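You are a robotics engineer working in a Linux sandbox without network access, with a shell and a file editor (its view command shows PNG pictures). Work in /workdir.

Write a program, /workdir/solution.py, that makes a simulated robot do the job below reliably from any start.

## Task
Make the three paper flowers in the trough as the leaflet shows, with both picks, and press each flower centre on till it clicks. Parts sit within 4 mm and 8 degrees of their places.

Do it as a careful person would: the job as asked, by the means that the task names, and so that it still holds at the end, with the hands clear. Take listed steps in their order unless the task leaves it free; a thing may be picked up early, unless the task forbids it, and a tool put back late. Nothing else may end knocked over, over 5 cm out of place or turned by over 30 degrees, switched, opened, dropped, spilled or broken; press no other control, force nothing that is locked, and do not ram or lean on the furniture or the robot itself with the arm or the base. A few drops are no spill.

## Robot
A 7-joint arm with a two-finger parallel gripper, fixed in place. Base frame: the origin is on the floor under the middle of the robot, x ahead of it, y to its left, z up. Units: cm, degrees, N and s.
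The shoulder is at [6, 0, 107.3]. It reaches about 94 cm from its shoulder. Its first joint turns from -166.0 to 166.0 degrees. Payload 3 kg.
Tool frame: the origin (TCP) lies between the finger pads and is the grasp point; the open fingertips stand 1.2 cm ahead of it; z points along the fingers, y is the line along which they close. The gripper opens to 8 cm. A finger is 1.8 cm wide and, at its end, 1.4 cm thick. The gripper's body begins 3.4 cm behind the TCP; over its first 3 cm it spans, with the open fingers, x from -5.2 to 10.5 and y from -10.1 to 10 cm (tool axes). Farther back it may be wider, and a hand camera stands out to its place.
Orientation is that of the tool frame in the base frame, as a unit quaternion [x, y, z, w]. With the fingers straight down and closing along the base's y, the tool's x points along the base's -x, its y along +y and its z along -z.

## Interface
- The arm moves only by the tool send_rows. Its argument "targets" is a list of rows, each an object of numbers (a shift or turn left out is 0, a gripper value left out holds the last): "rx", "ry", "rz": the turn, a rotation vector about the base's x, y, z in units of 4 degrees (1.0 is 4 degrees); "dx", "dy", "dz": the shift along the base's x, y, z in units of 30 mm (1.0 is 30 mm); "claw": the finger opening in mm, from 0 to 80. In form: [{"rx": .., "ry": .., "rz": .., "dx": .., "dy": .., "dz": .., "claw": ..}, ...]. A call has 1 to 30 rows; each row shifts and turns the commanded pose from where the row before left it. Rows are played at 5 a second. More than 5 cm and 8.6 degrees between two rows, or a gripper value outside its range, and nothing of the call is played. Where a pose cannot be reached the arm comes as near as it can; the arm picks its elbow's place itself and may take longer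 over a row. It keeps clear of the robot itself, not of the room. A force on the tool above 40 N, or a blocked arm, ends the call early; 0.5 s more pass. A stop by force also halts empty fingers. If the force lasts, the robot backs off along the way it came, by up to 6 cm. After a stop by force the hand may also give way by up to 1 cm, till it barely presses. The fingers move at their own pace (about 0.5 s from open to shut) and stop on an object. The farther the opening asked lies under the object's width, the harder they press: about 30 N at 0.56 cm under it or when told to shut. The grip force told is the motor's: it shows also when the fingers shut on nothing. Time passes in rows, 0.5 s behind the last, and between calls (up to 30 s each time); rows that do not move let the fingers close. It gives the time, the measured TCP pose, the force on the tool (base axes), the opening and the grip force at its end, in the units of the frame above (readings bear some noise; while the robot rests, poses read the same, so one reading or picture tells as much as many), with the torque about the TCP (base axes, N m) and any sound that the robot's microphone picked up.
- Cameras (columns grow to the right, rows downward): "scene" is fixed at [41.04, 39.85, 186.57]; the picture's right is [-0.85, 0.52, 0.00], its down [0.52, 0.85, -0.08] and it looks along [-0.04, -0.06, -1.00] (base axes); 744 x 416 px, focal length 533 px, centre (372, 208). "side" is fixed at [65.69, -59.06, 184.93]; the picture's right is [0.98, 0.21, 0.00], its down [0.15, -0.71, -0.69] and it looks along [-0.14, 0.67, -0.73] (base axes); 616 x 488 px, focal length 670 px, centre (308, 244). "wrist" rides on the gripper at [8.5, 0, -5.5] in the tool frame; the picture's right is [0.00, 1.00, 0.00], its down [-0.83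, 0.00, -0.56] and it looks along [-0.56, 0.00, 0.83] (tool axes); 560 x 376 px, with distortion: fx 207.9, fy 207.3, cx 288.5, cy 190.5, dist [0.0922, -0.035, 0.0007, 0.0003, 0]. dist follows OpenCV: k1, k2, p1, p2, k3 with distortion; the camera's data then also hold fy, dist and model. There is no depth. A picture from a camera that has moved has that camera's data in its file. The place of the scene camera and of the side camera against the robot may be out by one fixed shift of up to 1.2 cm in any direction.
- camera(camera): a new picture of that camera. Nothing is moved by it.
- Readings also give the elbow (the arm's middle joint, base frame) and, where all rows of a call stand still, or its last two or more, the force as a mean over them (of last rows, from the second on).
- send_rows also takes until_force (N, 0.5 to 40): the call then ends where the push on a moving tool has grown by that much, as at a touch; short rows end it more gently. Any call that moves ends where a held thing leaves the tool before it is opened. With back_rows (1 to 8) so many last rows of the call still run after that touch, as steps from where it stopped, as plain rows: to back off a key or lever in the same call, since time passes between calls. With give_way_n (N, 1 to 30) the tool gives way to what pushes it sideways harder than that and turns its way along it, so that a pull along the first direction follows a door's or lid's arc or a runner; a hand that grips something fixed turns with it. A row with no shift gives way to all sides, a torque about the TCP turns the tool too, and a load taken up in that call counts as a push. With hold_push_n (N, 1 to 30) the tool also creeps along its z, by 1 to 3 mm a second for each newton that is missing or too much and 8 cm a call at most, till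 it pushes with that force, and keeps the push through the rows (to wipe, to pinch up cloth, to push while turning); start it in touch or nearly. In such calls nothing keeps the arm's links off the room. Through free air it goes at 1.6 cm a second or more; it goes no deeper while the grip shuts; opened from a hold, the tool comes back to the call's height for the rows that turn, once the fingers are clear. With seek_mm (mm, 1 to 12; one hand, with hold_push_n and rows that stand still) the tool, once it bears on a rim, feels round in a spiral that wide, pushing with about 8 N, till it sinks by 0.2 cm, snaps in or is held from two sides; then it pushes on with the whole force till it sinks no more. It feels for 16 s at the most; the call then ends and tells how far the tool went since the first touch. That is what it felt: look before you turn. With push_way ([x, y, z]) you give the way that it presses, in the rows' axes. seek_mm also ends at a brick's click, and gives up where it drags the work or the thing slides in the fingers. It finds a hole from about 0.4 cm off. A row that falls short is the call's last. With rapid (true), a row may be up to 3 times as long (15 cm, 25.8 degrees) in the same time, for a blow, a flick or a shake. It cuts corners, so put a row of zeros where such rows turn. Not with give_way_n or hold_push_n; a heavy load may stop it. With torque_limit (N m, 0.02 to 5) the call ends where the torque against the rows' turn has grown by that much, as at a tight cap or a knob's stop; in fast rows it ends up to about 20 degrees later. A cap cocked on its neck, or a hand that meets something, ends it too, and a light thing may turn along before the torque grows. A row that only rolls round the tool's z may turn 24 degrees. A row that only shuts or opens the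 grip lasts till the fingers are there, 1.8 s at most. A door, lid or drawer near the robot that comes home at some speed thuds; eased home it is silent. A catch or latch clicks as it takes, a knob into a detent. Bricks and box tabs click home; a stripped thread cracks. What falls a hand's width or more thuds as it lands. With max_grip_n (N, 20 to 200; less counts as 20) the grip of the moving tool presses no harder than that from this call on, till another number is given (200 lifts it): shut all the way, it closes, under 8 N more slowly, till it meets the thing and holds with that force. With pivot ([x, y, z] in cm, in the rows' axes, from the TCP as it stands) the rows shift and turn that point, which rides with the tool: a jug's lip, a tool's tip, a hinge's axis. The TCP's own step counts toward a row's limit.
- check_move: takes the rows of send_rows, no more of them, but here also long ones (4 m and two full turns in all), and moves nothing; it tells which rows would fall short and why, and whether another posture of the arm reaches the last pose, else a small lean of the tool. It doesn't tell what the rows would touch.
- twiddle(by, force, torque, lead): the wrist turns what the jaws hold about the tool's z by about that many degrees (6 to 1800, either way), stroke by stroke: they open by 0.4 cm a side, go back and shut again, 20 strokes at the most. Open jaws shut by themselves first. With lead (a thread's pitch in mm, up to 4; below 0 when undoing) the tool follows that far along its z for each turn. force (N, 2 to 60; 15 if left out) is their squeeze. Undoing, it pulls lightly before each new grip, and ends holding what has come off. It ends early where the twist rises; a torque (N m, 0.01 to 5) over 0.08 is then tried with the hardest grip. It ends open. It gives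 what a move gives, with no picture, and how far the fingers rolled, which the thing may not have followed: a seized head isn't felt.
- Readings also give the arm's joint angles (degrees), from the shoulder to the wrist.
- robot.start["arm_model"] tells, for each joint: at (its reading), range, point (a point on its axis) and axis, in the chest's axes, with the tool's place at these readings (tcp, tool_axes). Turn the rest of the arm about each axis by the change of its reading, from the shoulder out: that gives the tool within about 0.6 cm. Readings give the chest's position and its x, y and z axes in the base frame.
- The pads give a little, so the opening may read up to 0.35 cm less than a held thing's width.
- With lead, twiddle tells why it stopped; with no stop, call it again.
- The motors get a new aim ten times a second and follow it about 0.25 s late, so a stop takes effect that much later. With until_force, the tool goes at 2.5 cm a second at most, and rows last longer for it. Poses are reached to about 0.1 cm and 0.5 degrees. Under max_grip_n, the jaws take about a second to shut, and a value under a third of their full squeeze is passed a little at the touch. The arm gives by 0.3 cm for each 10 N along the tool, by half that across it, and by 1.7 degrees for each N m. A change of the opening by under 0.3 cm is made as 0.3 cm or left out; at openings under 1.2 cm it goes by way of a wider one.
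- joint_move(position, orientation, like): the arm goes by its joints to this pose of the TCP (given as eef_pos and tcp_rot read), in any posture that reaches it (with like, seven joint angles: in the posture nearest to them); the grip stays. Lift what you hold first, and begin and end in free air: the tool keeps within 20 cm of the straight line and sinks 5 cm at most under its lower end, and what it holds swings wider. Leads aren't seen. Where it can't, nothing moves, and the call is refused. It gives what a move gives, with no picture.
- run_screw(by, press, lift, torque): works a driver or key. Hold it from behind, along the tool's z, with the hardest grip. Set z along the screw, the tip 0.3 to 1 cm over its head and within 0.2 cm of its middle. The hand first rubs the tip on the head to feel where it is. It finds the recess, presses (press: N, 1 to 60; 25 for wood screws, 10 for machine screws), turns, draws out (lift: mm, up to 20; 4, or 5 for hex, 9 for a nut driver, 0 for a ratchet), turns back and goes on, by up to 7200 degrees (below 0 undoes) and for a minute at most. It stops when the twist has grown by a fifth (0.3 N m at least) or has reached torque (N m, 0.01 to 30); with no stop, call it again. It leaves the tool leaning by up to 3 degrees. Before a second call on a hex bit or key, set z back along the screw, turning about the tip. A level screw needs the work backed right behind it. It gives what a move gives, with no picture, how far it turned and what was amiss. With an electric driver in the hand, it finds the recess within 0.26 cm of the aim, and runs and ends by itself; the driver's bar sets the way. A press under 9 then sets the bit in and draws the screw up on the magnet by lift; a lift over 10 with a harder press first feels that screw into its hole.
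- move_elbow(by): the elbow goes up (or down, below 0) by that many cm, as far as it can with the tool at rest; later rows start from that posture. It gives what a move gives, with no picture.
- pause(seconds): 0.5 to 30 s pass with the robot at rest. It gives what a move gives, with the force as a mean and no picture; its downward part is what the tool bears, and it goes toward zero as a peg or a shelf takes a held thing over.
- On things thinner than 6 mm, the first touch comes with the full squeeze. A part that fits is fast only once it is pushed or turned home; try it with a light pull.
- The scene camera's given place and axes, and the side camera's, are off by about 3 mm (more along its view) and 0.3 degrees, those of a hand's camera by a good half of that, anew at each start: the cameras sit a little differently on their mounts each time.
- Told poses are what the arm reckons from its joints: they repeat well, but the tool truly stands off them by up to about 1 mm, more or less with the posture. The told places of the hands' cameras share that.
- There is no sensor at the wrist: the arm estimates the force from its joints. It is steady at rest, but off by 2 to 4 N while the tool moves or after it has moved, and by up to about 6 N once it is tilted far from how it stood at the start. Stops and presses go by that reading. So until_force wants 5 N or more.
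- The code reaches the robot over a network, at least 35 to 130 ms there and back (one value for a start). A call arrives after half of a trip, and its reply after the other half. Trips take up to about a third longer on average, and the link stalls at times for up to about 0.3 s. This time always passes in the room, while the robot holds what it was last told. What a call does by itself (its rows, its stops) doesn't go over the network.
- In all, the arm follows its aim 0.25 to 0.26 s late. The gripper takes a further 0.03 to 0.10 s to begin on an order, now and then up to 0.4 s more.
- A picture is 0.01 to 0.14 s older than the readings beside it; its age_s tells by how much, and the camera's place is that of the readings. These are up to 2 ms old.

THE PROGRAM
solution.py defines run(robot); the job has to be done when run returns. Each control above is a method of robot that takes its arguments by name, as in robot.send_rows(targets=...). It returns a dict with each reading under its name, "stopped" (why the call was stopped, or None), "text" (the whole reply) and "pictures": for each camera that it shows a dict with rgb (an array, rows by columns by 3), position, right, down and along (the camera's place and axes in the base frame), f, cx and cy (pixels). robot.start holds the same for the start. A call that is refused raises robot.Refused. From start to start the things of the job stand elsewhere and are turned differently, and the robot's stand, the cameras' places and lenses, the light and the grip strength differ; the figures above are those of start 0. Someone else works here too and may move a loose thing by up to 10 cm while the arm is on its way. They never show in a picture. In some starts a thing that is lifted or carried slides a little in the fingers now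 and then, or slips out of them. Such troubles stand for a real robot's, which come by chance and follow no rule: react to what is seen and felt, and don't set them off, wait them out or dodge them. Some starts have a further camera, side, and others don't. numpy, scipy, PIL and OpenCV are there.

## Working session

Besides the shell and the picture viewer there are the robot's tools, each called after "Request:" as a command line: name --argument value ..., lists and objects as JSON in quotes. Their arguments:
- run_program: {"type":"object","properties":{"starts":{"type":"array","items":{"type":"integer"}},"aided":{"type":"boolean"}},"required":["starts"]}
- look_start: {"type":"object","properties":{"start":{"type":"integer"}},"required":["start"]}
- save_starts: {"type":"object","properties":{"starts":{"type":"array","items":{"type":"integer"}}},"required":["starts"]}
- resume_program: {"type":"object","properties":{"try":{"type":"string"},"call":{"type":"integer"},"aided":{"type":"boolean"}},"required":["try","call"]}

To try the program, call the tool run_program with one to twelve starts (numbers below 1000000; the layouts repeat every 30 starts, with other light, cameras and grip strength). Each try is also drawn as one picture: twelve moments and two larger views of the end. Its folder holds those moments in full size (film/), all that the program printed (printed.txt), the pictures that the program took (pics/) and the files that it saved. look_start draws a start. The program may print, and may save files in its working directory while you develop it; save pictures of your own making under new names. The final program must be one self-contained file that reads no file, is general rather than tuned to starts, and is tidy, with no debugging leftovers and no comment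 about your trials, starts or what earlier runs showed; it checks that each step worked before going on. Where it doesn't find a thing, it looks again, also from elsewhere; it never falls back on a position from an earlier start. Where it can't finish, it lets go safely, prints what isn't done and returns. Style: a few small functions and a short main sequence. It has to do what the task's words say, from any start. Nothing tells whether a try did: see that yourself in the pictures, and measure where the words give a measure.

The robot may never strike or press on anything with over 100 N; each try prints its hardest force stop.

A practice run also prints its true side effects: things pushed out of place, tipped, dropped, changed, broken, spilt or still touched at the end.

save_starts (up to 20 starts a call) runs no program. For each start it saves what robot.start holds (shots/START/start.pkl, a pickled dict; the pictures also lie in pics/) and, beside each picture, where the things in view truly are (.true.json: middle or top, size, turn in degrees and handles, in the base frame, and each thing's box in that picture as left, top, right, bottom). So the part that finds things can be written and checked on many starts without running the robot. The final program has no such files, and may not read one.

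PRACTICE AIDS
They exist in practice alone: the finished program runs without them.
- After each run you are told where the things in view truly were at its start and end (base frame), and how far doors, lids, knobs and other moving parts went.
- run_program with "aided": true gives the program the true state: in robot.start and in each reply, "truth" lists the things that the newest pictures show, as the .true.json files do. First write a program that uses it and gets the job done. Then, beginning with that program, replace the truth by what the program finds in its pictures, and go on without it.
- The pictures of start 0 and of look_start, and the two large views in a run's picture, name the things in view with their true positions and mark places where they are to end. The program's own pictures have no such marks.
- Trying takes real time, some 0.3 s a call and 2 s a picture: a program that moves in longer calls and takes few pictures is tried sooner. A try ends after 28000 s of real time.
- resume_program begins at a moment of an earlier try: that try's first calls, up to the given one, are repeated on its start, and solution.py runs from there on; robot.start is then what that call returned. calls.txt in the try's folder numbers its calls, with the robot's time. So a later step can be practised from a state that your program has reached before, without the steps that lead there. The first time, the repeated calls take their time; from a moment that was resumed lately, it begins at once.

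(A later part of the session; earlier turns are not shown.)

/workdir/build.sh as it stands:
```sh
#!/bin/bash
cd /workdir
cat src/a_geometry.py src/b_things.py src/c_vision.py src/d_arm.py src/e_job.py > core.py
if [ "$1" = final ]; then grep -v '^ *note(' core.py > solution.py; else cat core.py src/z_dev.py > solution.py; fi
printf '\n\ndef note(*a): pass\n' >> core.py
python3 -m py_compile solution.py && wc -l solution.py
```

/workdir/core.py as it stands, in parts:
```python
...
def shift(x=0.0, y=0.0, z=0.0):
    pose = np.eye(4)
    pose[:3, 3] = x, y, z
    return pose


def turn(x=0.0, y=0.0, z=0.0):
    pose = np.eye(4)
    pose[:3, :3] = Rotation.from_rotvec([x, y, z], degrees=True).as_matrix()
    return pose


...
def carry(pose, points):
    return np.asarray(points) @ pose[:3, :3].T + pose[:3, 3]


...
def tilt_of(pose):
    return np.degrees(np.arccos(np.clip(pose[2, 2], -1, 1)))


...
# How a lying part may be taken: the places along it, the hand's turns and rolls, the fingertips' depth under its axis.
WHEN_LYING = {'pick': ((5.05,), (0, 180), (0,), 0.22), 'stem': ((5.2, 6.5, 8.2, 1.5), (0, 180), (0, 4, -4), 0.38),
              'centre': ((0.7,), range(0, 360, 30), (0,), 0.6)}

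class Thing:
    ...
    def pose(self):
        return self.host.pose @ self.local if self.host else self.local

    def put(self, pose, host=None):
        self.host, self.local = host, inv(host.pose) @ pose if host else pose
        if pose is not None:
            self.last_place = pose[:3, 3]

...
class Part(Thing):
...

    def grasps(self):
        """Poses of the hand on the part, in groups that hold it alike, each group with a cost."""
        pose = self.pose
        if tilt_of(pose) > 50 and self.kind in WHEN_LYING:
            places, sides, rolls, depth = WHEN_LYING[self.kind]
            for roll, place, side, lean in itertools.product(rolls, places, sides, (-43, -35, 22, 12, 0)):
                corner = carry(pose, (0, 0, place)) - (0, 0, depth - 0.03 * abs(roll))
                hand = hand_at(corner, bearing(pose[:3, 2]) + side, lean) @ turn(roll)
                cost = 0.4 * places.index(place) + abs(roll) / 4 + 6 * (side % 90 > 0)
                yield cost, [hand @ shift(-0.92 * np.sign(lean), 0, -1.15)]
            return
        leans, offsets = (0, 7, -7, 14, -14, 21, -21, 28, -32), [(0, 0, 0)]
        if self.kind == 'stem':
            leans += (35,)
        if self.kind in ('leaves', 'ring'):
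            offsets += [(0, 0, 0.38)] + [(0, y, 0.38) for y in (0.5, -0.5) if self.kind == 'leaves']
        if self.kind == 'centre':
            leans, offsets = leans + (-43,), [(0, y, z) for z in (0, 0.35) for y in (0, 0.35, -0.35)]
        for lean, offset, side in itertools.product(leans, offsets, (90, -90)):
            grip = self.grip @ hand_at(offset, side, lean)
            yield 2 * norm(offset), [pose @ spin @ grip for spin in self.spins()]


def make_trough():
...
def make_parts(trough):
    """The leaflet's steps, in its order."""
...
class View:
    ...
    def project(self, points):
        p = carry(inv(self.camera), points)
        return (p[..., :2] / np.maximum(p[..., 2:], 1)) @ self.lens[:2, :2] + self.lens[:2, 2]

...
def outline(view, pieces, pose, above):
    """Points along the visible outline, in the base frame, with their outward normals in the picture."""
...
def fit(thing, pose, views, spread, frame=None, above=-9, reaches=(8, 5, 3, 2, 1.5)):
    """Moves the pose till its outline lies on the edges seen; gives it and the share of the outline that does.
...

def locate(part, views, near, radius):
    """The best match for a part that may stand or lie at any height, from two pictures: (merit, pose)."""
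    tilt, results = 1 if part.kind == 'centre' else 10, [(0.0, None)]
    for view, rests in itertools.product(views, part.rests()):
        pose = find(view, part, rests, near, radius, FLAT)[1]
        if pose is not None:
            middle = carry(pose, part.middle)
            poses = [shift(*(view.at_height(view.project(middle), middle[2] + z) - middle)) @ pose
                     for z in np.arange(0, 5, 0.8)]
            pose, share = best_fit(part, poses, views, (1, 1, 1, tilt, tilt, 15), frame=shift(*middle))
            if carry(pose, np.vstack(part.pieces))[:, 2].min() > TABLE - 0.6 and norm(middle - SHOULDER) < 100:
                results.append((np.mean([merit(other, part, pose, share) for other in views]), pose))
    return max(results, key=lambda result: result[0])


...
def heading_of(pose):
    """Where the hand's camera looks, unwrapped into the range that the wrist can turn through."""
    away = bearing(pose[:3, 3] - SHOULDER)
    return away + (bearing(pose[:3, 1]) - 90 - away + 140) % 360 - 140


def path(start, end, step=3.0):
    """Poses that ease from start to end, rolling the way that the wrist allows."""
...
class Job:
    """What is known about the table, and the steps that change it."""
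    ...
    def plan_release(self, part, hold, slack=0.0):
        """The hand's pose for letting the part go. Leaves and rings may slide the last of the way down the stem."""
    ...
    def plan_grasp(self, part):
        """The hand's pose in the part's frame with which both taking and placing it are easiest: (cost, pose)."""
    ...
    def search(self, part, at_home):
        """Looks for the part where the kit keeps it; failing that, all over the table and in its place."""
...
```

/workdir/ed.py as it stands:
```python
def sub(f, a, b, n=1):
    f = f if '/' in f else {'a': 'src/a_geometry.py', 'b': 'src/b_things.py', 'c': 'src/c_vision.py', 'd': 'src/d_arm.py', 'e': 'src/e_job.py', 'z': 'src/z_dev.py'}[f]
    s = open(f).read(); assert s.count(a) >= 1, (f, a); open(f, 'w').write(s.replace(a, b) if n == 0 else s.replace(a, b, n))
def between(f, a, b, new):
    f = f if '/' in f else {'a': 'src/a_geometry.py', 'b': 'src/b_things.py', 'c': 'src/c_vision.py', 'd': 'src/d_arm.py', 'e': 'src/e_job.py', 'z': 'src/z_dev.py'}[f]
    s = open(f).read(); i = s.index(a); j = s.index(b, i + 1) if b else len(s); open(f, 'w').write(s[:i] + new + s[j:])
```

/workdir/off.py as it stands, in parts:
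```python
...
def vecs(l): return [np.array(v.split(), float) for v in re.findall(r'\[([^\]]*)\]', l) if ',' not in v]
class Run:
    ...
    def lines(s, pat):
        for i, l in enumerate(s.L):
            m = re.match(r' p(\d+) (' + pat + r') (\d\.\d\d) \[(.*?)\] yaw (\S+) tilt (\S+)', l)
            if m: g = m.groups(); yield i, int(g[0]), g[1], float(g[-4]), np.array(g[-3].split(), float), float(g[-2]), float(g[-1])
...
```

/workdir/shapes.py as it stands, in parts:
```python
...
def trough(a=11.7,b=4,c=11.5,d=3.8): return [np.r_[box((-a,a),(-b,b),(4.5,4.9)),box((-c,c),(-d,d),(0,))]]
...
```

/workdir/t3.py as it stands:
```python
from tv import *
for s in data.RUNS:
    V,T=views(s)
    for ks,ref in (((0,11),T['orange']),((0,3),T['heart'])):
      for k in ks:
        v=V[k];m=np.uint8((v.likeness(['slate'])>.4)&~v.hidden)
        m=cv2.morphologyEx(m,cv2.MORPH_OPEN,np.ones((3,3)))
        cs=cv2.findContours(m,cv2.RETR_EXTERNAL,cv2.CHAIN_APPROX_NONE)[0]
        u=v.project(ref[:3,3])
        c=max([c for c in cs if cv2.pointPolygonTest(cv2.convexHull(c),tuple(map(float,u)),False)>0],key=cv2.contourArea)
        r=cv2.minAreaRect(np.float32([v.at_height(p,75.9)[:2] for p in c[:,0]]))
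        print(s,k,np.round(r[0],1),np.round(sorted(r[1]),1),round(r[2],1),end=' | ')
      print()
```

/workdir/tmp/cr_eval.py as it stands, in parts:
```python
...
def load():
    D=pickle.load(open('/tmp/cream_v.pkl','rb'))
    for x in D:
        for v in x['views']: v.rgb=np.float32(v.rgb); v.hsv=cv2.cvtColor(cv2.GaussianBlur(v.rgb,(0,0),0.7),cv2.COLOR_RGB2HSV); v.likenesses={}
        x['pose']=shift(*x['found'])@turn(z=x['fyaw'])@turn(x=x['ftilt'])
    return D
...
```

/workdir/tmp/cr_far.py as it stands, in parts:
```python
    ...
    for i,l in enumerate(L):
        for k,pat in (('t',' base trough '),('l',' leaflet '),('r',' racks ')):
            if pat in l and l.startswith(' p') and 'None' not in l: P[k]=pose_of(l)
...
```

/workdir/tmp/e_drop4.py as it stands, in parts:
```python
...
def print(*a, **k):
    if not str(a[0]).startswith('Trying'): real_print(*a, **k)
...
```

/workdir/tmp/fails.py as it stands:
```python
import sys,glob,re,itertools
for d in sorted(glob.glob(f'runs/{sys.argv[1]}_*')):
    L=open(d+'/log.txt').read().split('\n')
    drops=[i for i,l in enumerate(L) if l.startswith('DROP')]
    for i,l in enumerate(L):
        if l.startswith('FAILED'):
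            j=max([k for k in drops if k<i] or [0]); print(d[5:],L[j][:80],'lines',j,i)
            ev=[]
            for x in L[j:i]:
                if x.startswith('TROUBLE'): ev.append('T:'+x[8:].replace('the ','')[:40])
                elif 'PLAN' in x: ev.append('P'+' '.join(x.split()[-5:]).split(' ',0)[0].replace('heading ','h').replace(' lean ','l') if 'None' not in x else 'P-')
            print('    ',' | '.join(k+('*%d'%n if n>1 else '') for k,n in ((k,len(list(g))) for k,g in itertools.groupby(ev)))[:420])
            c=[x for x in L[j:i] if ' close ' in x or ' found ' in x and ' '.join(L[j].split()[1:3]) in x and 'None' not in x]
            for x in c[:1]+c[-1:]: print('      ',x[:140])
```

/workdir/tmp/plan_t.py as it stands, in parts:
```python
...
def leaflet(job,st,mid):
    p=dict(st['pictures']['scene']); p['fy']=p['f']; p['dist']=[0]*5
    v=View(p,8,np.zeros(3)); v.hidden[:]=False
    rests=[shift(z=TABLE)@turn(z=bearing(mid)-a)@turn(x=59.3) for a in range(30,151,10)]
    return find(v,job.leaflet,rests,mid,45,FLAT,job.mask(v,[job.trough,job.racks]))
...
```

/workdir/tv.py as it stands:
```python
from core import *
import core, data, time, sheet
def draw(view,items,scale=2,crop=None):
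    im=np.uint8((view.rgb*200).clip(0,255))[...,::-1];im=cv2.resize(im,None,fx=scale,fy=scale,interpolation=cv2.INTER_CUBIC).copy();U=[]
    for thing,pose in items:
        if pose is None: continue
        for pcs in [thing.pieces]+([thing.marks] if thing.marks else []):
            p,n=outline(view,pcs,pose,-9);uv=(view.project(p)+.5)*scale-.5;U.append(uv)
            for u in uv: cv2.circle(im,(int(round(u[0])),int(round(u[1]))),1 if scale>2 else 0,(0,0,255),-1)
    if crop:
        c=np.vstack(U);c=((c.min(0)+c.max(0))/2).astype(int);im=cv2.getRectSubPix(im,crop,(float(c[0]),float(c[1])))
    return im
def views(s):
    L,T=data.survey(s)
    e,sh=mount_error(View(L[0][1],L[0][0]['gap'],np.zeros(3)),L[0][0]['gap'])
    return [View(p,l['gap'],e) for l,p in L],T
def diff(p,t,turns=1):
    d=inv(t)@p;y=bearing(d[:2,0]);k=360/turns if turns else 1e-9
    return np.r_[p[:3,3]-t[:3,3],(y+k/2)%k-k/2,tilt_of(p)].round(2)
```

```bash
cd /workdir && python3 tmp/fails.py 061 | cut -c1-260; cat > tmp/dropview.py <<'EOF'
import sys,glob,re,cv2,numpy as np
ims=[]
for d in sorted(glob.glob(f'runs/{sys.argv[1]}_*')):
    L=open(d+'/log.txt').read().split('\n')
    files=sorted(glob.glob(d+'/pics/*_wrist.png'), key=lambda f:int(f.split('/')[-1].split('_')[0]))
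    ev=[(i,l) for i,l in enumerate(L) if l.startswith(('DROP','FAILED'))]
    for (i,l),(j,m) in zip(ev,ev[1:]):
        if l.startswith('DROP') and m.startswith('FAILED') and l.split()[1:3]==m.split()[1:3] and sys.argv[2] in l:
            c=[x for x in L[i:j] if re.match(r' p\d+ check',x)]
            for n in int(l.split()[-1])+1, int(c[0].split()[0][1:]) if c else int(l.split()[-1])+4:
                im=cv2.imread(files[n])[40:300,140:420].copy()
                cv2.putText(im,f"{d[14:]} {' '.join(l.split()[1:3])} p{n}",(2,14),0,.5,(0,0,255),1); ims.append(im)
while len(ims)%4: ims.append(0*ims[0])
cv2.imwrite('tmp/v.png',np.vstack([np.hstack(ims[k:k+4]) for k in range(0,len(ims),4)]))
EOF
python3 tmp/dropview.py 061 centre
```

```text
061_start1 DROP pink ring [55.57 40.29 91.74] off 3.9 # 392 p 91 lines 488 635
     T:pink ring is not in hand | T:pink ring was not found
        p112 found pink ring 0.01 [ 77.81 -14.25  76.7 ] yaw 14.6 tilt 1.6 
        p133 found pink ring 0.01 [ 76.74 -13.75  78.53] yaw 29.7 tilt 7.4 
061_start1 DROP brown centre [44.09 39.03 92.3 ] off 5.3 # 890 p 229 lines 1018 1232
     T:brown centre is not in hand | P-*9 | P14.87 h167l43 | P26.64 h-43l22 | P-*4
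        p234 found brown centre 0.10 [55.58 39.93 75.44] yaw 104.0 tilt 90.0 
        p290 found brown centre 0.12 [55.56 40.06 75.29] yaw 102.3 tilt 90.0 
061_start1 DROP cream centre [43.9  31.94 92.42] off 0.6 # 1205 p 324 lines 1339 1460
     T:cream centre is not in hand
        p329 found cream centre 0.12 [74.39 37.33 75.8 ] yaw 1.0 tilt 0.0 
        p359 close cream centre 0.53 [30.84 59.21 75.85] yaw -0.3 tilt 0.1 
061_start11 DROP green leaves [66.51 -9.76 91.75] off 1.5 # 243 p 57 lines 274 626
     T:green leaves is not in hand | P2.41 h109l0 | P0.43 h94l0 | T:green leaves is not in hand | P0.32 h73l0 | P-*6 | T:no room to take green leaves | P-*6 | T:no room to take green leaves
        p60 found green leaves 0.68 [53.95 33.9  76.3 ] yaw 108.7 tilt 0.0 | err [-0.05 -0.2   0.08] yaw -0.3 true tilt 0
        p145 close green leaves 0.93 [66.41 -9.71 79.57] yaw 157.1 tilt 4.6 | err [-0.1  -0.25  0.05] yaw 0.1 true tilt 0
061_start11 DROP white ring [ 65.93 -13.67  91.79] off 5.4 # 775 p 204 lines 877 1045
     T:white ring is not in hand | T:white ring was not found
        p207 found white ring 0.08 [78.29 37.85 76.3 ] yaw 13.3 tilt 0.0 
        p269 found white ring 0.07 [70.34  8.71 75.18] yaw -8.6 tilt 6.1 
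061_start11 DROP brown centre [59.43  0.05 92.28] off 3.9 # 1156 p 313 lines 1244 1422
     T:brown centre is not in hand | T:brown centre was not found
        p322 found brown centre 0.06 [ 42.37 -19.79  77.61] yaw 0.8 tilt 90.0 
        p369 close brown centre 0.37 [55.32  7.02 78.99] yaw -135.9 tilt 90.0 
061_start12 DROP green leaves [40.48 32.05 91.73] off 5.4 # 289 p 75 lines 382 693
     T:green leaves is not in hand | P-*22 | P5.29 h149l0 | P5.31 h149l0 | P5.28 h149l0 | P5.32 h149l0 | P5.78 h149l0 | P5.30 h149l0 | P5.29 h149l0 | P- | P5.29 h149l0 | T:green leaves was not found
        p84 found green leaves 0.27 [40.44 32.13 75.11] yaw 149.3 tilt 3.1 | err [-0.13  0.04  0.19] yaw -0.7 true tilt 0
        p98 close green leaves 0.92 [34.21 28.37 74.98] yaw 148.9 tilt 0.5 | err [ 0.   -0.04  0.05] yaw -0.1 true tilt 0
061_start12 DROP yellow centre [45.96 30.99 92.32] off 2.0 # 856 p 247 lines 1086 1261
     T:yellow centre is not in hand | T:yellow centre was not found
        p266 found yellow centre 0.00 [24.46 52.14 76.4 ] yaw -0.0 tilt 0.0 
        p308 found yellow centre 0.00 [18.51 57.33 75.98] yaw 125.5 tilt 90.0 
061_start12 DROP brown centre [41.83 36.77 92.36] off 1.5 # 1025 p 318 lines 1296 1481
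     T:brown centre is not in hand
        p323 found brown centre 0.11 [41.97 17.07 78.6 ] yaw 45.5 tilt 90.0 
        p380 close brown centre 0.41 [14.45 42.69 78.82] yaw 43.8 tilt 90.0 
061_start12 DROP cream centre [38.24 42.53 92.28] off 0.4 # 1229 p 389 lines 1518 1720
     T:cream centre is not in hand | P-*7 | T:no room to take cream centre
        p394 found cream centre 0.13 [63.38 -2.94 75.22] yaw 4.8 tilt 0.1 
        p450 close cream centre 0.50 [74.04 34.05 76.69] yaw 45.1 tilt 90.0 
061_start15 DROP brown centre [49.27 33.07 92.34] off 3.9 # 769 p 208 lines 1010 1186
     T:brown centre is not in hand | P-*5 | T:no room to take brown centre
        p213 found brown centre 0.08 [63.29 -6.48 75.3 ] yaw 2.0 tilt 0.0 
        p269 found brown centre 0.13 [47.15 12.28 75.43] yaw -46.0 tilt 90.1 
061_start15 DROP cream centre [45.96 34.38 90.35] off 0.2 # 967 p 279 lines 1225 1396
     T:cream centre is not in hand
        p284 found cream centre 0.08 [53.29  6.53 75.46] yaw 136.9 tilt 90.0 
        p339 close cream centre 0.23 [53.92 61.21 74.61] yaw 0.3 tilt 0.0 
061_start18 DROP orange ring [41.21 40.88 92.71] off 6.1 # 627 p 124 lines 720 856
     T:orange ring is not in hand | T:orange ring was not found
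        p129 found orange ring 0.01 [15.21 51.74 76.56] yaw 3.6 tilt 18.9 
        p181 found orange ring 0.01 [50.73 10.3  75.11] yaw 22.5 tilt 0.6 
061_start18 DROP purple ring [41.73 35.2  91.8 ] off 1.5 # 793 p 195 lines 883 1019
     T:purple ring is not in hand | T:purple ring was not found
        p206 found purple ring 0.03 [39.14 36.83 79.83] yaw 13.7 tilt 2.3 
        p227 found purple ring 0.01 [42.84 32.17 79.14] yaw -12.6 tilt 2.6 
061_start18 DROP yellow centre [47.6  48.22 92.38] off 3.8 # 972 p 270 lines 1057 1242
     T:yellow centre is not in hand | P-*7 | T:no room to take yellow centre
        p287 found yellow centre 0.00 [36.57 42.74 75.86] yaw -0.4 tilt 0.0 
        p317 found yellow centre 0.00 [36.55 42.74 75.87] yaw -0.7 tilt 0.0 
061_start20 DROP green leaves [47.35 41.01 91.7 ] off 3.0 # 233 p 65 lines 330 648
     T:green leaves is not in hand | P0.23 h154l0 | P-*37 | T:no room to take green leaves
        p68 found green leaves 0.66 [19.59 56.43 76.3 ] yaw 154.3 tilt 0.0 | err [ 0.09 -0.07  0.08] yaw 0.3 true tilt 0
        p151 found green leaves 0.06 [46.21 41.84 75.14] yaw 77.4 tilt 1.6 | err [ 0.1  -0.26 -0.09] yaw 10.4 true tilt 85
061_start20 DROP cream centre [53.95 46.33 92.22] off 0.6 # 1113 p 266 lines 1262 1419
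     T:cream centre is not in hand
        p271 found cream centre 0.13 [79.59 30.56 75.72] yaw -0.5 tilt 0.0 
        p328 close cream centre 0.30 [48.32 40.25 79.24] yaw 0.5 tilt 0.0 
061_start4 DROP green leaves [58.08 24.32 91.7 ] off 3.9 # 219 p 53 lines 262 771
     T:green leaves is not in hand | P-*10 | P3.49 h149l0 | P3.76 h149l0 | P3.31 h149l0 | P-*2 | P1.51 h137l0 | P0.54 h153l0 | P-*7 | P2.44 h120l0 | P3.05 h120l7 | P3.89 h120l7 | P1.47 h120l0 | P6.18 h120l0 | P1.89 h120l0 | P4.18 h120l14 | P1.47 h120l0 | P-*7 
        p56 found green leaves 0.63 [17.48 58.56 76.3 ] yaw 150.0 tilt 0.0 | err [0.18 0.16 0.08] yaw 0.0 true tilt 0
        p113 close green leaves 0.92 [44.82 15.52 76.07] yaw 116.2 tilt 179.1 | err [ 0.12 -0.07  0.19] yaw 0.2 true tilt 180
061_start4 DROP white ring [58.9  23.75 91.8 ] off 4.5 # 878 p 194 lines 999 1183
     T:white ring is not in hand | P-*4 | P1.85 h57l0 | P3.66 h57l7 | P2.04 h57l0 | P4.55 h117l14 | P2.06 h57l0 | P2.75 h57l0 | P2.11 h117l0 | P3.03 h117l0 | T:white ring was not found
        p197 found white ring 0.06 [40.96 68.14 76.3 ] yaw 0.3 tilt 0.0 
        p260 found white ring 0.08 [33.29 76.27 76.3 ] yaw 1.5 tilt 0.0 
061_start4 DROP orange ring [50.75 30.79 92.76] off 0.4 # 1093 p 265 lines 1219 1360
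     T:orange ring is not in hand | P6.88 h160l0 | T:orange ring is no longer where it was
        p270 found orange ring 0.01 [19.91 41.14 79.4 ] yaw 43.6 tilt 1.8 
        p328 found orange ring 0.01 [48.59  8.83 75.01] yaw -2.0 tilt 4.9 
061_start4 DROP purple ring [42.61 32.86 91.76] off 1.5 # 1263 p 336 lines 1387 1527
     T:purple ring is not in hand | T:purple ring was not found
        p345 found purple ring 0.06 [49.01 26.4  75.35] yaw 34.8 tilt 4.0 
        p389 found purple ring 0.04 [39.66 33.62 79.68] yaw -9.1 tilt 2.7 
061_start7 DROP green leaves [50.38 52.56 91.77] off 0.6 # 237 p 52 lines 255 814
     T:green leaves is not in hand | P-*8 | P3.35 h140l0 | P3.34 h140l0 | P7.76 h140l0 | P10.55 h140l0 | P2.97 h140l0 | P3.15 h140l0 | P-*8 | P6.83 h137l0 | P3.08 h137l0 | P4.94 h137l0 | P6.49 h137l0 | P2.93 h137l0 | P3.99 h137l0 | P-*8 | P3.13 h136l0 | P3.09 
        p55 found green leaves 0.72 [15.33 62.91 76.3 ] yaw 139.9 tilt 0.0 | err [0.03 0.21 0.08] yaw -0.1 true tilt 0
        p118 close light green stem 0.96 [50.89 52.35 77.13] yaw -131.5 tilt 0.3 | err [-0.03  0.05  0.03] yaw -0.0 true tilt 0
061_start7 DROP green leaves [50.38 52.56 91.77] off 0.6 # 237 p 52 lines 255 1088
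     T:green leaves is not in hand | P-*8 | P3.35 h140l0 | P3.34 h140l0 | P7.76 h140l0 | P10.55 h140l0 | P2.97 h140l0 | P3.15 h140l0 | P-*8 | P6.83 h137l0 | P3.08 h137l0 | P4.94 h137l0 | P6.49 h137l0 | P2.93 h137l0 | P3.99 h137l0 | P-*8 | P3.13 h136l0 | P3.09 
        p55 found green leaves 0.72 [15.33 62.91 76.3 ] yaw 139.9 tilt 0.0 | err [0.03 0.21 0.08] yaw -0.1 true tilt 0
        p185 close green leaves 0.93 [48.38 54.41 80.66] yaw 48.1 tilt 179.1 | err [-0.02  0.1   0.08] yaw 0.1 true tilt 179
061_start7 DROP yellow centre [48.89 52.22 92.35] off 2.0 # 2614 p 273 lines 1507 1680
     T:yellow centre is not in hand | T:yellow centre was not found
        p294 found yellow centre 0.01 [-10.77  59.86  76.31] yaw 44.3 tilt 90.0 
        p315 found yellow centre 0.01 [-10.1   59.15  76.  ] yaw -1.6 tilt 0.0 
061_start7 DROP cream centre [35.53 40.88 92.32] off 5.6 # 3159 p 394 lines 1921 2092
     T:cream centre is not in hand
        p399 found cream centre 0.14 [67.9  39.77 76.76] yaw 57.3 tilt 90.0 
        p456 close cream centre 0.48 [36.74 40.59 79.57] yaw 140.2 tilt 90.0 
```

View /workdir/tmp/v.png

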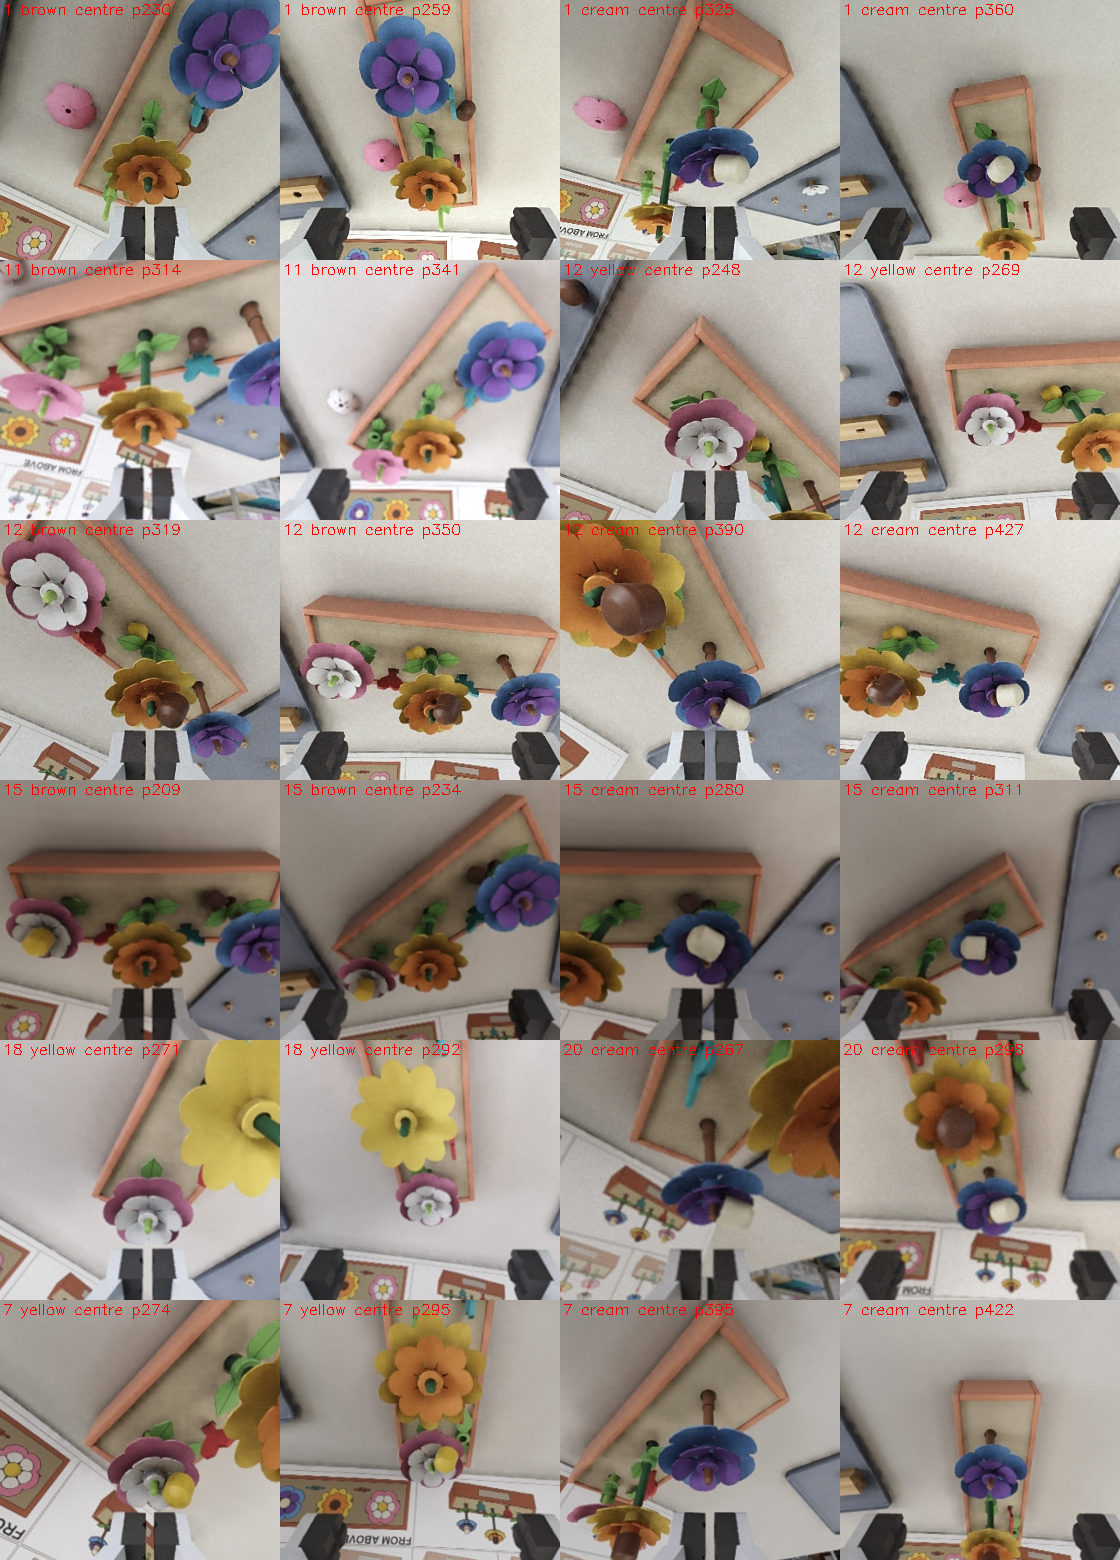

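```bash
cd /workdir && cat > tmp/late.py <<'EOF'
import glob,re
n=0
for d in sorted(glob.glob('runs/0[2-9]*')):
    try: L=open(d+'/log.txt').read().split('\n')
    except: continue
    if any(l.startswith('DROP') for l in L) or sum('PLAN' in l for l in L)<12: continue
    n+=1; good=0; part=None
    for i,l in enumerate(L):
        m=re.search(r' rest (.*?) \d',l)
        if m: part=m.group(1); good=0; seen=False
        m=re.search(r' held (.*?) (\d\.\d\d)',l)
        if m and float(m.group(2))>.4: good+=1
        if part and l.startswith('TROUBLE') and 'not in the hand' in l and not seen and good:
            seen=True; print(d[5:],part,'after',good,'good looks; line',i)
print(n,'runs')
EOF
python3 tmp/late.py; grep -n "cream\|TROUBLE" runs/059_start181/log.txt | tail -22 | cut -c1-140
```

```text
043_start127 white ring after 11 good looks; line 657
059_start181 cream centre after 1 good looks; line 1050
060_start213 purple ring after 1 good looks; line 822
122 runs
1066: p197 close cream centre 0.22 [78.3   7.66 75.87] yaw 0.1 tilt 0.0 
1070: p199 found cream centre 0.13 [77.08  6.29 76.33] yaw 140.4 tilt 90.0 
1076: p201 close cream centre 0.20 [77.76  6.72 75.44] yaw -0.6 tilt 0.0 
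1080: p203 found cream centre 0.03 [68.65 39.1  75.66] yaw -136.5 tilt 90.0 
1083: p205 found cream centre 0.06 [58.37  8.11 74.81] yaw 1.6 tilt 0.0 
1086: p207 found cream centre 0.11 [70.13 38.76 78.01] yaw 56.2 tilt 90.0 
1092: p209 close cream centre 0.18 [71.79 38.23 78.05] yaw -131.5 tilt 90.0 
1096: p211 found cream centre 0.07 [64.59  2.78 75.  ] yaw -1.6 tilt 0.0 
1099: p213 found cream centre 0.13 [68.87 40.11 75.59] yaw -63.5 tilt 90.0 
1105: p215 close cream centre 0.21 [68.35 40.02 74.12] yaw 0.1 tilt 0.0 
1109: p217 found cream centre 0.04 [21.57 43.19 78.45] yaw 60.6 tilt 90.0 
1112: p219 found cream centre 0.06 [12.26 53.76 81.71] yaw -135.0 tilt 90.0 
1116: p220 check cream centre 0.88 [44.61 32.43 86.68] yaw -129.6 tilt 0.4 
1117:#1005 PLAN cream centre 2.24 heading 81 lean 0
1119: p221 close cream centre 1.00 [44.69 32.53 86.58] yaw -129.9 tilt 0.2 
1122: p222 close cream centre 1.00 [44.66 32.5  86.61] yaw -129.8 tilt 0.3 
1127: p223 rest cream centre 0.96 [-0.02 -0.02  1.84] change [ 0.02 -0.02  0.  ] 
1130: p224 held cream centre 0.85 [-0.02 -0.02  1.83] change [-0.   -0.   -0.01] [ 0.02 -0.   -0.05] 
1136: p225 held cream centre 0.95 [-0.02 -0.02  1.84] change [-0.  0.  0.] [ 0.   -0.   -0.01] 
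1141: p226 held cream centre 0.96 [-0.02 -0.02  1.84] change [ 0. -0.  0.] [0.06 0.   0.  ] 
1146: p227 held cream centre 0.90 [-0.02 -0.02  1.84] change [ 0. -0.  0.] [-0. -0.  0.] 
1166:sits cream centre 0 0.5
```

```bash
cd /workdir && cat > tmp/p63.py <<'EOF'
from ed import *
sub('c', '''def locate(part, views, near, radius):
    """The best match for a part that may stand or lie at any height, from two pictures: (merit, pose)."""
    tilt, results = 1 if part.kind == 'centre' else 10, [(0.0, None)]
    for view, rests in itertools.product(views, part.rests()):
''', '''def locate(part, views, near, radius, caught=False):
    """The best match for a part that may stand or lie at any height, from two pictures: (merit, pose)."""
    tilt, results = 1 if part.kind == 'centre' and not caught else 10, [(0.0, None)]
    for view, rests in itertools.product(views, part.tumbles(near[2]) if caught else part.rests()):
''')
sub('b', '''    def grasps(self):
''', '''    def tumbles(self, height):
        """The ways it can be caught in a flower, with its middle at this height: one list for each tilt."""
        return [[shift(z=height) @ turn(z=angle) @ turn(x=tilt) @ turn(z=spin) @ shift(*-self.middle)
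                 for angle in range(0, 360, 30) for spin in range(0, 360 // (self.turns or 360), 18)]
                for tilt in (15, 40, 65, 90)]

    def grasps(self):
''')
EOF
python3 tmp/p63.py && ./build.sh && cat > tmp/t_caught.py <<'EOF'
import sys,time; sys.path.insert(0,'.')
from off import *
cases=[('060_start213','purple ring'),('061_start4','orange ring'),('061_start4','purple ring'),('061_start18','purple ring'),('061_start7','yellow centre'),('061_start1','cream centre'),('061_start12','brown centre'),('061_start12','cream centre'),('061_start15','cream centre'),('061_start20','cream centre'),
 ('061_start11','white ring'),('061_start1','pink ring'),('061_start7','cream centre'),('061_start12','yellow centre'),('061_start15','brown centre'),('061_start11','brown centre'),('061_start18','yellow centre')]
ims=[]
for name,pn in cases:
    r=Run(name); tr=make_trough(); parts=make_parts(tr); part=[p for p in parts if p.name==pn][0]
    C=list(r.lines('check '+pn)); i=C[0][0]
    st=[x for x in r.lines('stem '+part.base.name) if x[0]<i][-1]
    top=st[4]+[0,0,part.base.size[2]-2.5]
    views=[r.view(C[1][1]),r.view(C[2][1])]
    t=time.time(); s,p=locate(part,views,top,10,True)
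    if p is None: print(name,pn,None); continue
    sh=fit(part,p,views,(.05,)*6,reaches=(2,1.5))[1]
    print(name,pn,'%.2f share %.2f'%(s,sh),carry(p,part.middle),'tilt %.0f'%tilt_of(p),'top',top+[0,0,2.5],'%.0fs'%(time.time()-t))
    for v in views:
        c=np.int32(v.project(carry(p,part.middle))); im=cv2.resize(np.uint8((v.rgb*200).clip(0,255))[...,::-1],None,fx=2,fy=2,interpolation=cv2.INTER_CUBIC).copy()
        for u in v.project(outline(v,part.pieces,p,-9)[0])*2+.5: cv2.circle(im,(int(u[0]),int(u[1])),0,(0,0,255),-1)
        ims.append(cv2.getRectSubPix(im,(200,200),(2.*c[0],2.*c[1])))
while len(ims)%6: ims.append(0*ims[0])
cv2.imwrite('tmp/v.png',np.vstack([np.hstack(ims[k:k+6]) for k in range(0,len(ims),6)]))
EOF
python3 tmp/t_caught.py
```

```text
1510 solution.py
060_start213 purple ring 0.62 share 0.73 [46.65 41.83 87.25] tilt 83 top [46.29 40.89 87.32] 5s
061_start4 orange ring 0.52 share 0.85 [50.13 30.89 88.71] tilt 82 top [51.01 30.74 88.85] 5s
061_start4 purple ring 0.77 share 0.95 [41.99 32.77 86.08] tilt 25 top [43.91 33.3  87.32] 6s
061_start18 purple ring 0.70 share 0.98 [41.13 34.97 86.06] tilt 26 top [43.12 35.58 87.38] 5s
061_start7 yellow centre 0.83 share 0.99 [49.33 52.32 85.59] tilt 22 top [50.9  52.38 85.9 ] 4s
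061_start1 cream centre 0.79 share 0.98 [43.16 32.1  86.89] tilt 68 top [44.64 32.37 87.36] 5s
061_start12 brown centre 0.62 share 0.82 [42.03 36.82 88.57] tilt 26 top [43.32 36.69 88.91] 4s
061_start12 cream centre 0.78 share 0.98 [37.1  42.95 86.9 ] tilt 76 top [38.66 42.51 87.41] 5s
061_start15 cream centre 0.85 share 1.00 [45.87 32.81 86.95] tilt 86 top [46.06 34.49 87.37] 4s
061_start20 cream centre 0.67 share 0.93 [52.98 46.57 86.96] tilt 66 top [54.43 46.27 87.4 ] 4s
061_start11 white ring 0.16 share 0.44 [ 73.44 -11.34  83.66] tilt 43 top [67.1  -8.37 85.83] 9s
061_start1 pink ring 0.06 share 0.23 [57.2  36.52 81.45] tilt 61 top [54.14 43.88 85.93] 4s
061_start7 cream centre 0.18 share 0.39 [44.2  39.45 86.24] tilt 99 top [41.22 41.04 87.36] 4s
061_start12 yellow centre 0.13 share 0.49 [42.65 37.29 83.94] tilt 25 top [48.03 30.86 85.88] 3s
061_start15 brown centre 0.09 share 0.40 [53.95 23.87 92.06] tilt 88 top [53.31 32.31 88.89] 4s
061_start11 brown centre 0.20 share 0.59 [71.53  0.37 85.83] tilt 87 top [61.58 -3.27 88.87] 4s
061_start18 yellow centre 0.12 share 0.38 [48.86 41.53 87.3 ] tilt 19 top [51.4  47.97 85.89] 3s
```

View /workdir/tmp/v.png

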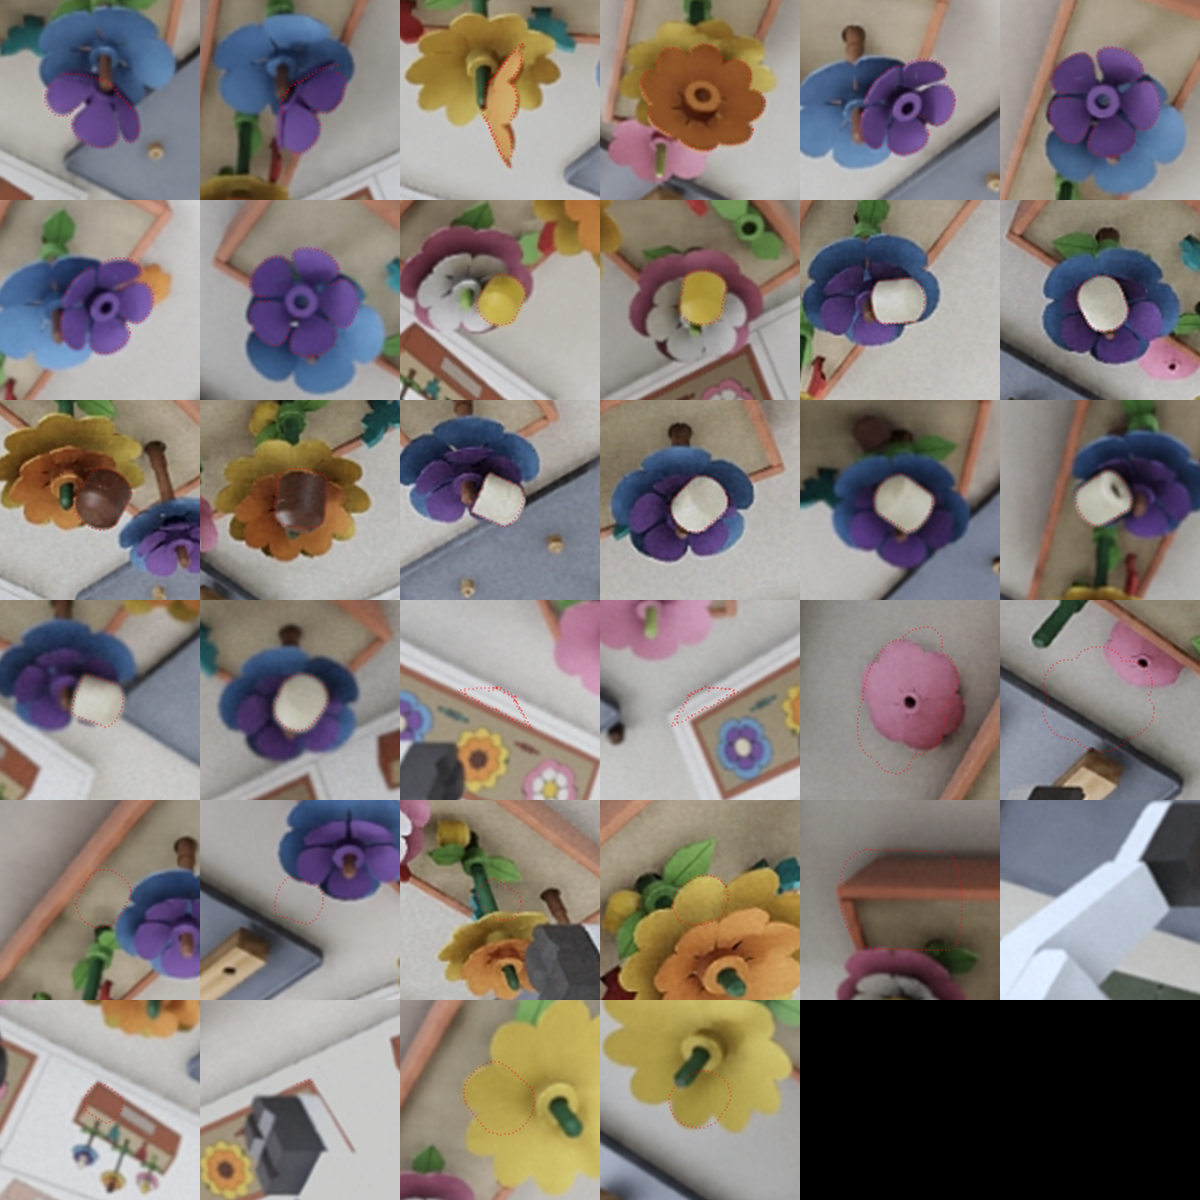

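```bash
cd /workdir && cat > tmp/t_caught2.py <<'EOF'
import sys,time,pickle,os; sys.path.insert(0,'.')
from off import *
cases=[('060_start213','purple ring'),('061_start4','orange ring'),('061_start4','purple ring'),('061_start18','purple ring'),('061_start7','yellow centre'),('061_start1','cream centre'),('061_start12','brown centre'),('061_start12','cream centre'),('061_start15','cream centre'),('061_start20','cream centre')]
P=lambda v,yaw: shift(*v)@turn(z=yaw)
if not os.path.exists('tmp/caught.pkl'):
    D=[]
    for name,pn in cases:
        r=Run(name); tr=make_trough(); parts=make_parts(tr); part=[p for p in parts if p.name==pn][0]
        C=list(r.lines('check '+pn)); i=C[0][0]
        st=[x for x in r.lines('stem '+part.base.name) if x[0]<i][-1]; t=[x for x in r.lines('base trough') if x[0]<i][-1]
        top=st[4]+[0,0,part.base.size[2]-2.5]
        s,p=locate(part,[r.view(C[1][1]),r.view(C[2][1])],top,10,True)
        ra=list(r.lines('racks'))[-1]; lf=list(r.lines('leaflet'))[-1]; tl=[l for l in r.L if l.startswith('table')][0]
        peg=P(vecs(tl)[2],float(re.findall(r'yaw (\S+)',tl)[2]))
        D.append((name,pn,p,P(t[4],t[5]),P(ra[4],ra[5]),P(lf[4],lf[5])@turn(x=59.3),peg))
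    pickle.dump(D,open('tmp/caught.pkl','wb'))
class R:
    start=dict(finger_gap=8,eef_pos=[40,20,100],tcp_rot=[0,1,0,0])
    def check_move(s,targets): return ''
for name,pn,p,tr,ra,lf,peg in pickle.load(open('tmp/caught.pkl','rb')):
    j=Job(R()); j.trough.put(tr); j.racks.put(ra); j.rack_tray.put(ra); j.leaflet.put(lf); j.peg_tray.put(peg)
    for part in j.parts:
        if part.name==pn: break
        part.put(part.base.pose@part.seat,part.base); j.done.append(part)
    part.put(p); t=time.time(); c,g=j.plan_grasp(part)
    if g is None: print(name,pn,'tilt %.0f'%tilt_of(p),None,'%.0fs'%(time.time()-t)); continue
    h=p@g; print(name,pn,'tilt %.0f'%tilt_of(p),'cost %.1f'%c,'heading %.0f lean %.0f'%(heading_of(h),180-tilt_of(h)),'roll %.0f'%np.degrees(np.arcsin(h[2,1])),'hold tilt %.0f'%tilt_of(inv(g)),'release',j.plan_release(part,inv(g))[0],'%.0fs'%(time.time()-t))
EOF
python3 tmp/t_caught2.py
```

```text
060_start213 purple ring tilt 83 None 0s
061_start4 orange ring tilt 82 cost 7.5 heading -18 lean 50 roll 3 hold tilt 148 release 2.7179673739921757 2s
061_start4 purple ring tilt 25 cost 4.5 heading 65 lean 22 roll -21 hold tilt 173 release 1.702656599014857 2s
061_start18 purple ring tilt 26 cost 4.1 heading 150 lean 26 roll -20 hold tilt 180 release 0.9797507397478294 2s
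061_start7 yellow centre tilt 22 None 18s
061_start1 cream centre tilt 68 None 0s
061_start12 brown centre tilt 26 cost 18.7 heading -5 lean 3 roll 3 hold tilt 152 release inf 21s
061_start12 cream centre tilt 76 None 0s
061_start15 cream centre tilt 86 None 0s
061_start20 cream centre tilt 66 None 0s
```

```bash
cd /workdir && cat > tmp/p64.py <<'EOF'
from ed import *
sub('b', """WHEN_LYING = {'pick': ((5.05,), (0, 180), (0,), 0.22), 'stem': ((5.2, 6.5, 8.2, 1.5), (0, 180), (0, 4, -4), 0.38),
              'centre': ((0.7,), range(0, 360, 30), (0,), 0.6)}""", """WHEN_LYING = {'pick': ((5.05,), (0, 180), (0,), (0.22,)), 'centre': ((0.7,), range(0, 360, 30), (0,), (0.6, 0.15, -0.1)),
              'stem': ((5.2, 6.5, 8.2, 1.5), (0, 180), (0, 4, -4), (0.38,))}""")
sub('b', """        if tilt_of(pose) > 50 and self.kind in WHEN_LYING:
            places, sides, rolls, depth = WHEN_LYING[self.kind]
            for roll, place, side, lean in itertools.product(rolls, places, sides, (-43, -35, 22, 12, 0)):
""", """        if tilt_of(pose) > 15 + 35 * (self.kind != 'centre') and self.kind in WHEN_LYING:
            places, sides, rolls, depths = WHEN_LYING[self.kind]
            for depth, roll, place, side, lean in itertools.product(depths, rolls, places, sides, (-43, -35, 22, 12, 0)):
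""")
sub('b', "cost = 0.4 * places.index(place) + abs(roll) / 4 + 6 * (side % 90 > 0)", "cost = 0.4 * places.index(place) + abs(roll) / 4 + 6 * (side % 90 > 0) + 7 * depths.index(depth)")
sub('b', """        if self.kind == 'stem':
            leans += (35,)
""", """        if self.kind == 'stem':
            leans += (35,)
        if self.kind == 'ring' and tilt_of(pose) > 40:
            leans += (45, -45, 58, -58)
""")
EOF
python3 tmp/p64.py && ./build.sh && python3 tmp/t_caught2.py
```

```text
1512 solution.py
060_start213 purple ring tilt 83 None 1s
061_start4 orange ring tilt 82 cost 6.7 heading 162 lean 24 roll -3 hold tilt 122 release 4.314797742649833 4s
061_start4 purple ring tilt 25 cost 4.5 heading 65 lean 22 roll -21 hold tilt 173 release 1.702656599014857 2s
061_start18 purple ring tilt 26 cost 4.1 heading 150 lean 26 roll -20 hold tilt 180 release 0.9797507397478294 1s
061_start7 yellow centre tilt 22 cost 26.8 heading 186 lean 22 roll -0 hold tilt 169 release 3.5592591392157993 3s
061_start1 cream centre tilt 68 cost 20.6 heading 14 lean 12 roll 0 hold tilt 124 release inf 3s
061_start12 brown centre tilt 26 cost 17.4 heading 170 lean 22 roll -0 hold tilt 176 release 1.0329222015210697 2s
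061_start12 cream centre tilt 76 cost 20.7 heading 163 lean 35 roll -0 hold tilt 139 release inf 4s
061_start15 cream centre tilt 86 cost 21.6 heading 127 lean 22 roll 0 hold tilt 116 release inf 7s
061_start20 cream centre tilt 66 cost 20.7 heading 169 lean 43 roll -0 hold tilt 157 release inf 3s
```

```bash
cd /workdir && cat >> tmp/t_caught2.py <<'EOF'
EOF
sed 's/^    part.put(p); t=time.time().*/    part.put(p)\n    print(p[:3,2], bearing(p[:3,3]-SHOULDER))\n    for extra,hands in part.grasps():\n        for h in hands:\n            if tilt_of(h)>135 and extra==0:\n                body=bounds(hand_shape(part.width+.8)); ob=j.obstacles(h[:3,3],(part,)); rs=[min(clearance(carry(raised(h,z),b[None]),ob) for z in (.5,2,4,7)) for b in body]; print("h%.0f lean %.0f roll %.0f strain %.1f"%(heading_of(h),180-tilt_of(h),np.degrees(np.arcsin(h[2,1])),strain(h)),np.round(rs,1))\n    break/' tmp/t_caught2.py > tmp/t3.py; python3 tmp/t3.py
```

```text
[0.51 0.85 0.13] 45.636799902531756
h57 lean 40 roll -15 strain 1.9 [-0.6  0.3  1.1 -0.   2.3  3.9  2.5  7.2  5.1  9.9]
h62 lean 42 roll 21 strain 1.9 [ 1.1 -0.6  2.5 -1.2 -0.9  0.7  0.3  5.6  3.4  6. ]
h242 lean 42 roll -21 strain 6.8 [-0.6  1.1 -1.2  2.5 -0.9  0.7  0.6  4.6  2.7  6. ]
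h237 lean 40 roll 15 strain 6.5 [ 0.3 -0.6 -0.   1.1  2.3  3.9  2.5  5.7  5.1  9.9]
h57 lean 28 roll -15 strain 1.4 [-0.3  0.3  1.3  0.3  3.1  4.7  3.3  6.5  5.9 10.7]
h62 lean 32 roll 21 strain 1.5 [ 1.2 -0.7  2.8 -1.2 -0.8  0.8  0.2  5.3  4.   6.8]
h242 lean 32 roll -21 strain 6.4 [-0.7  1.2 -1.2  2.8 -0.8  0.8  0.9  6.1  2.8  6.8]
h237 lean 28 roll 15 strain 6.0 [ 0.3 -0.3  0.3  1.3  3.1  4.7  3.3  5.9  5.9 10.7]
```

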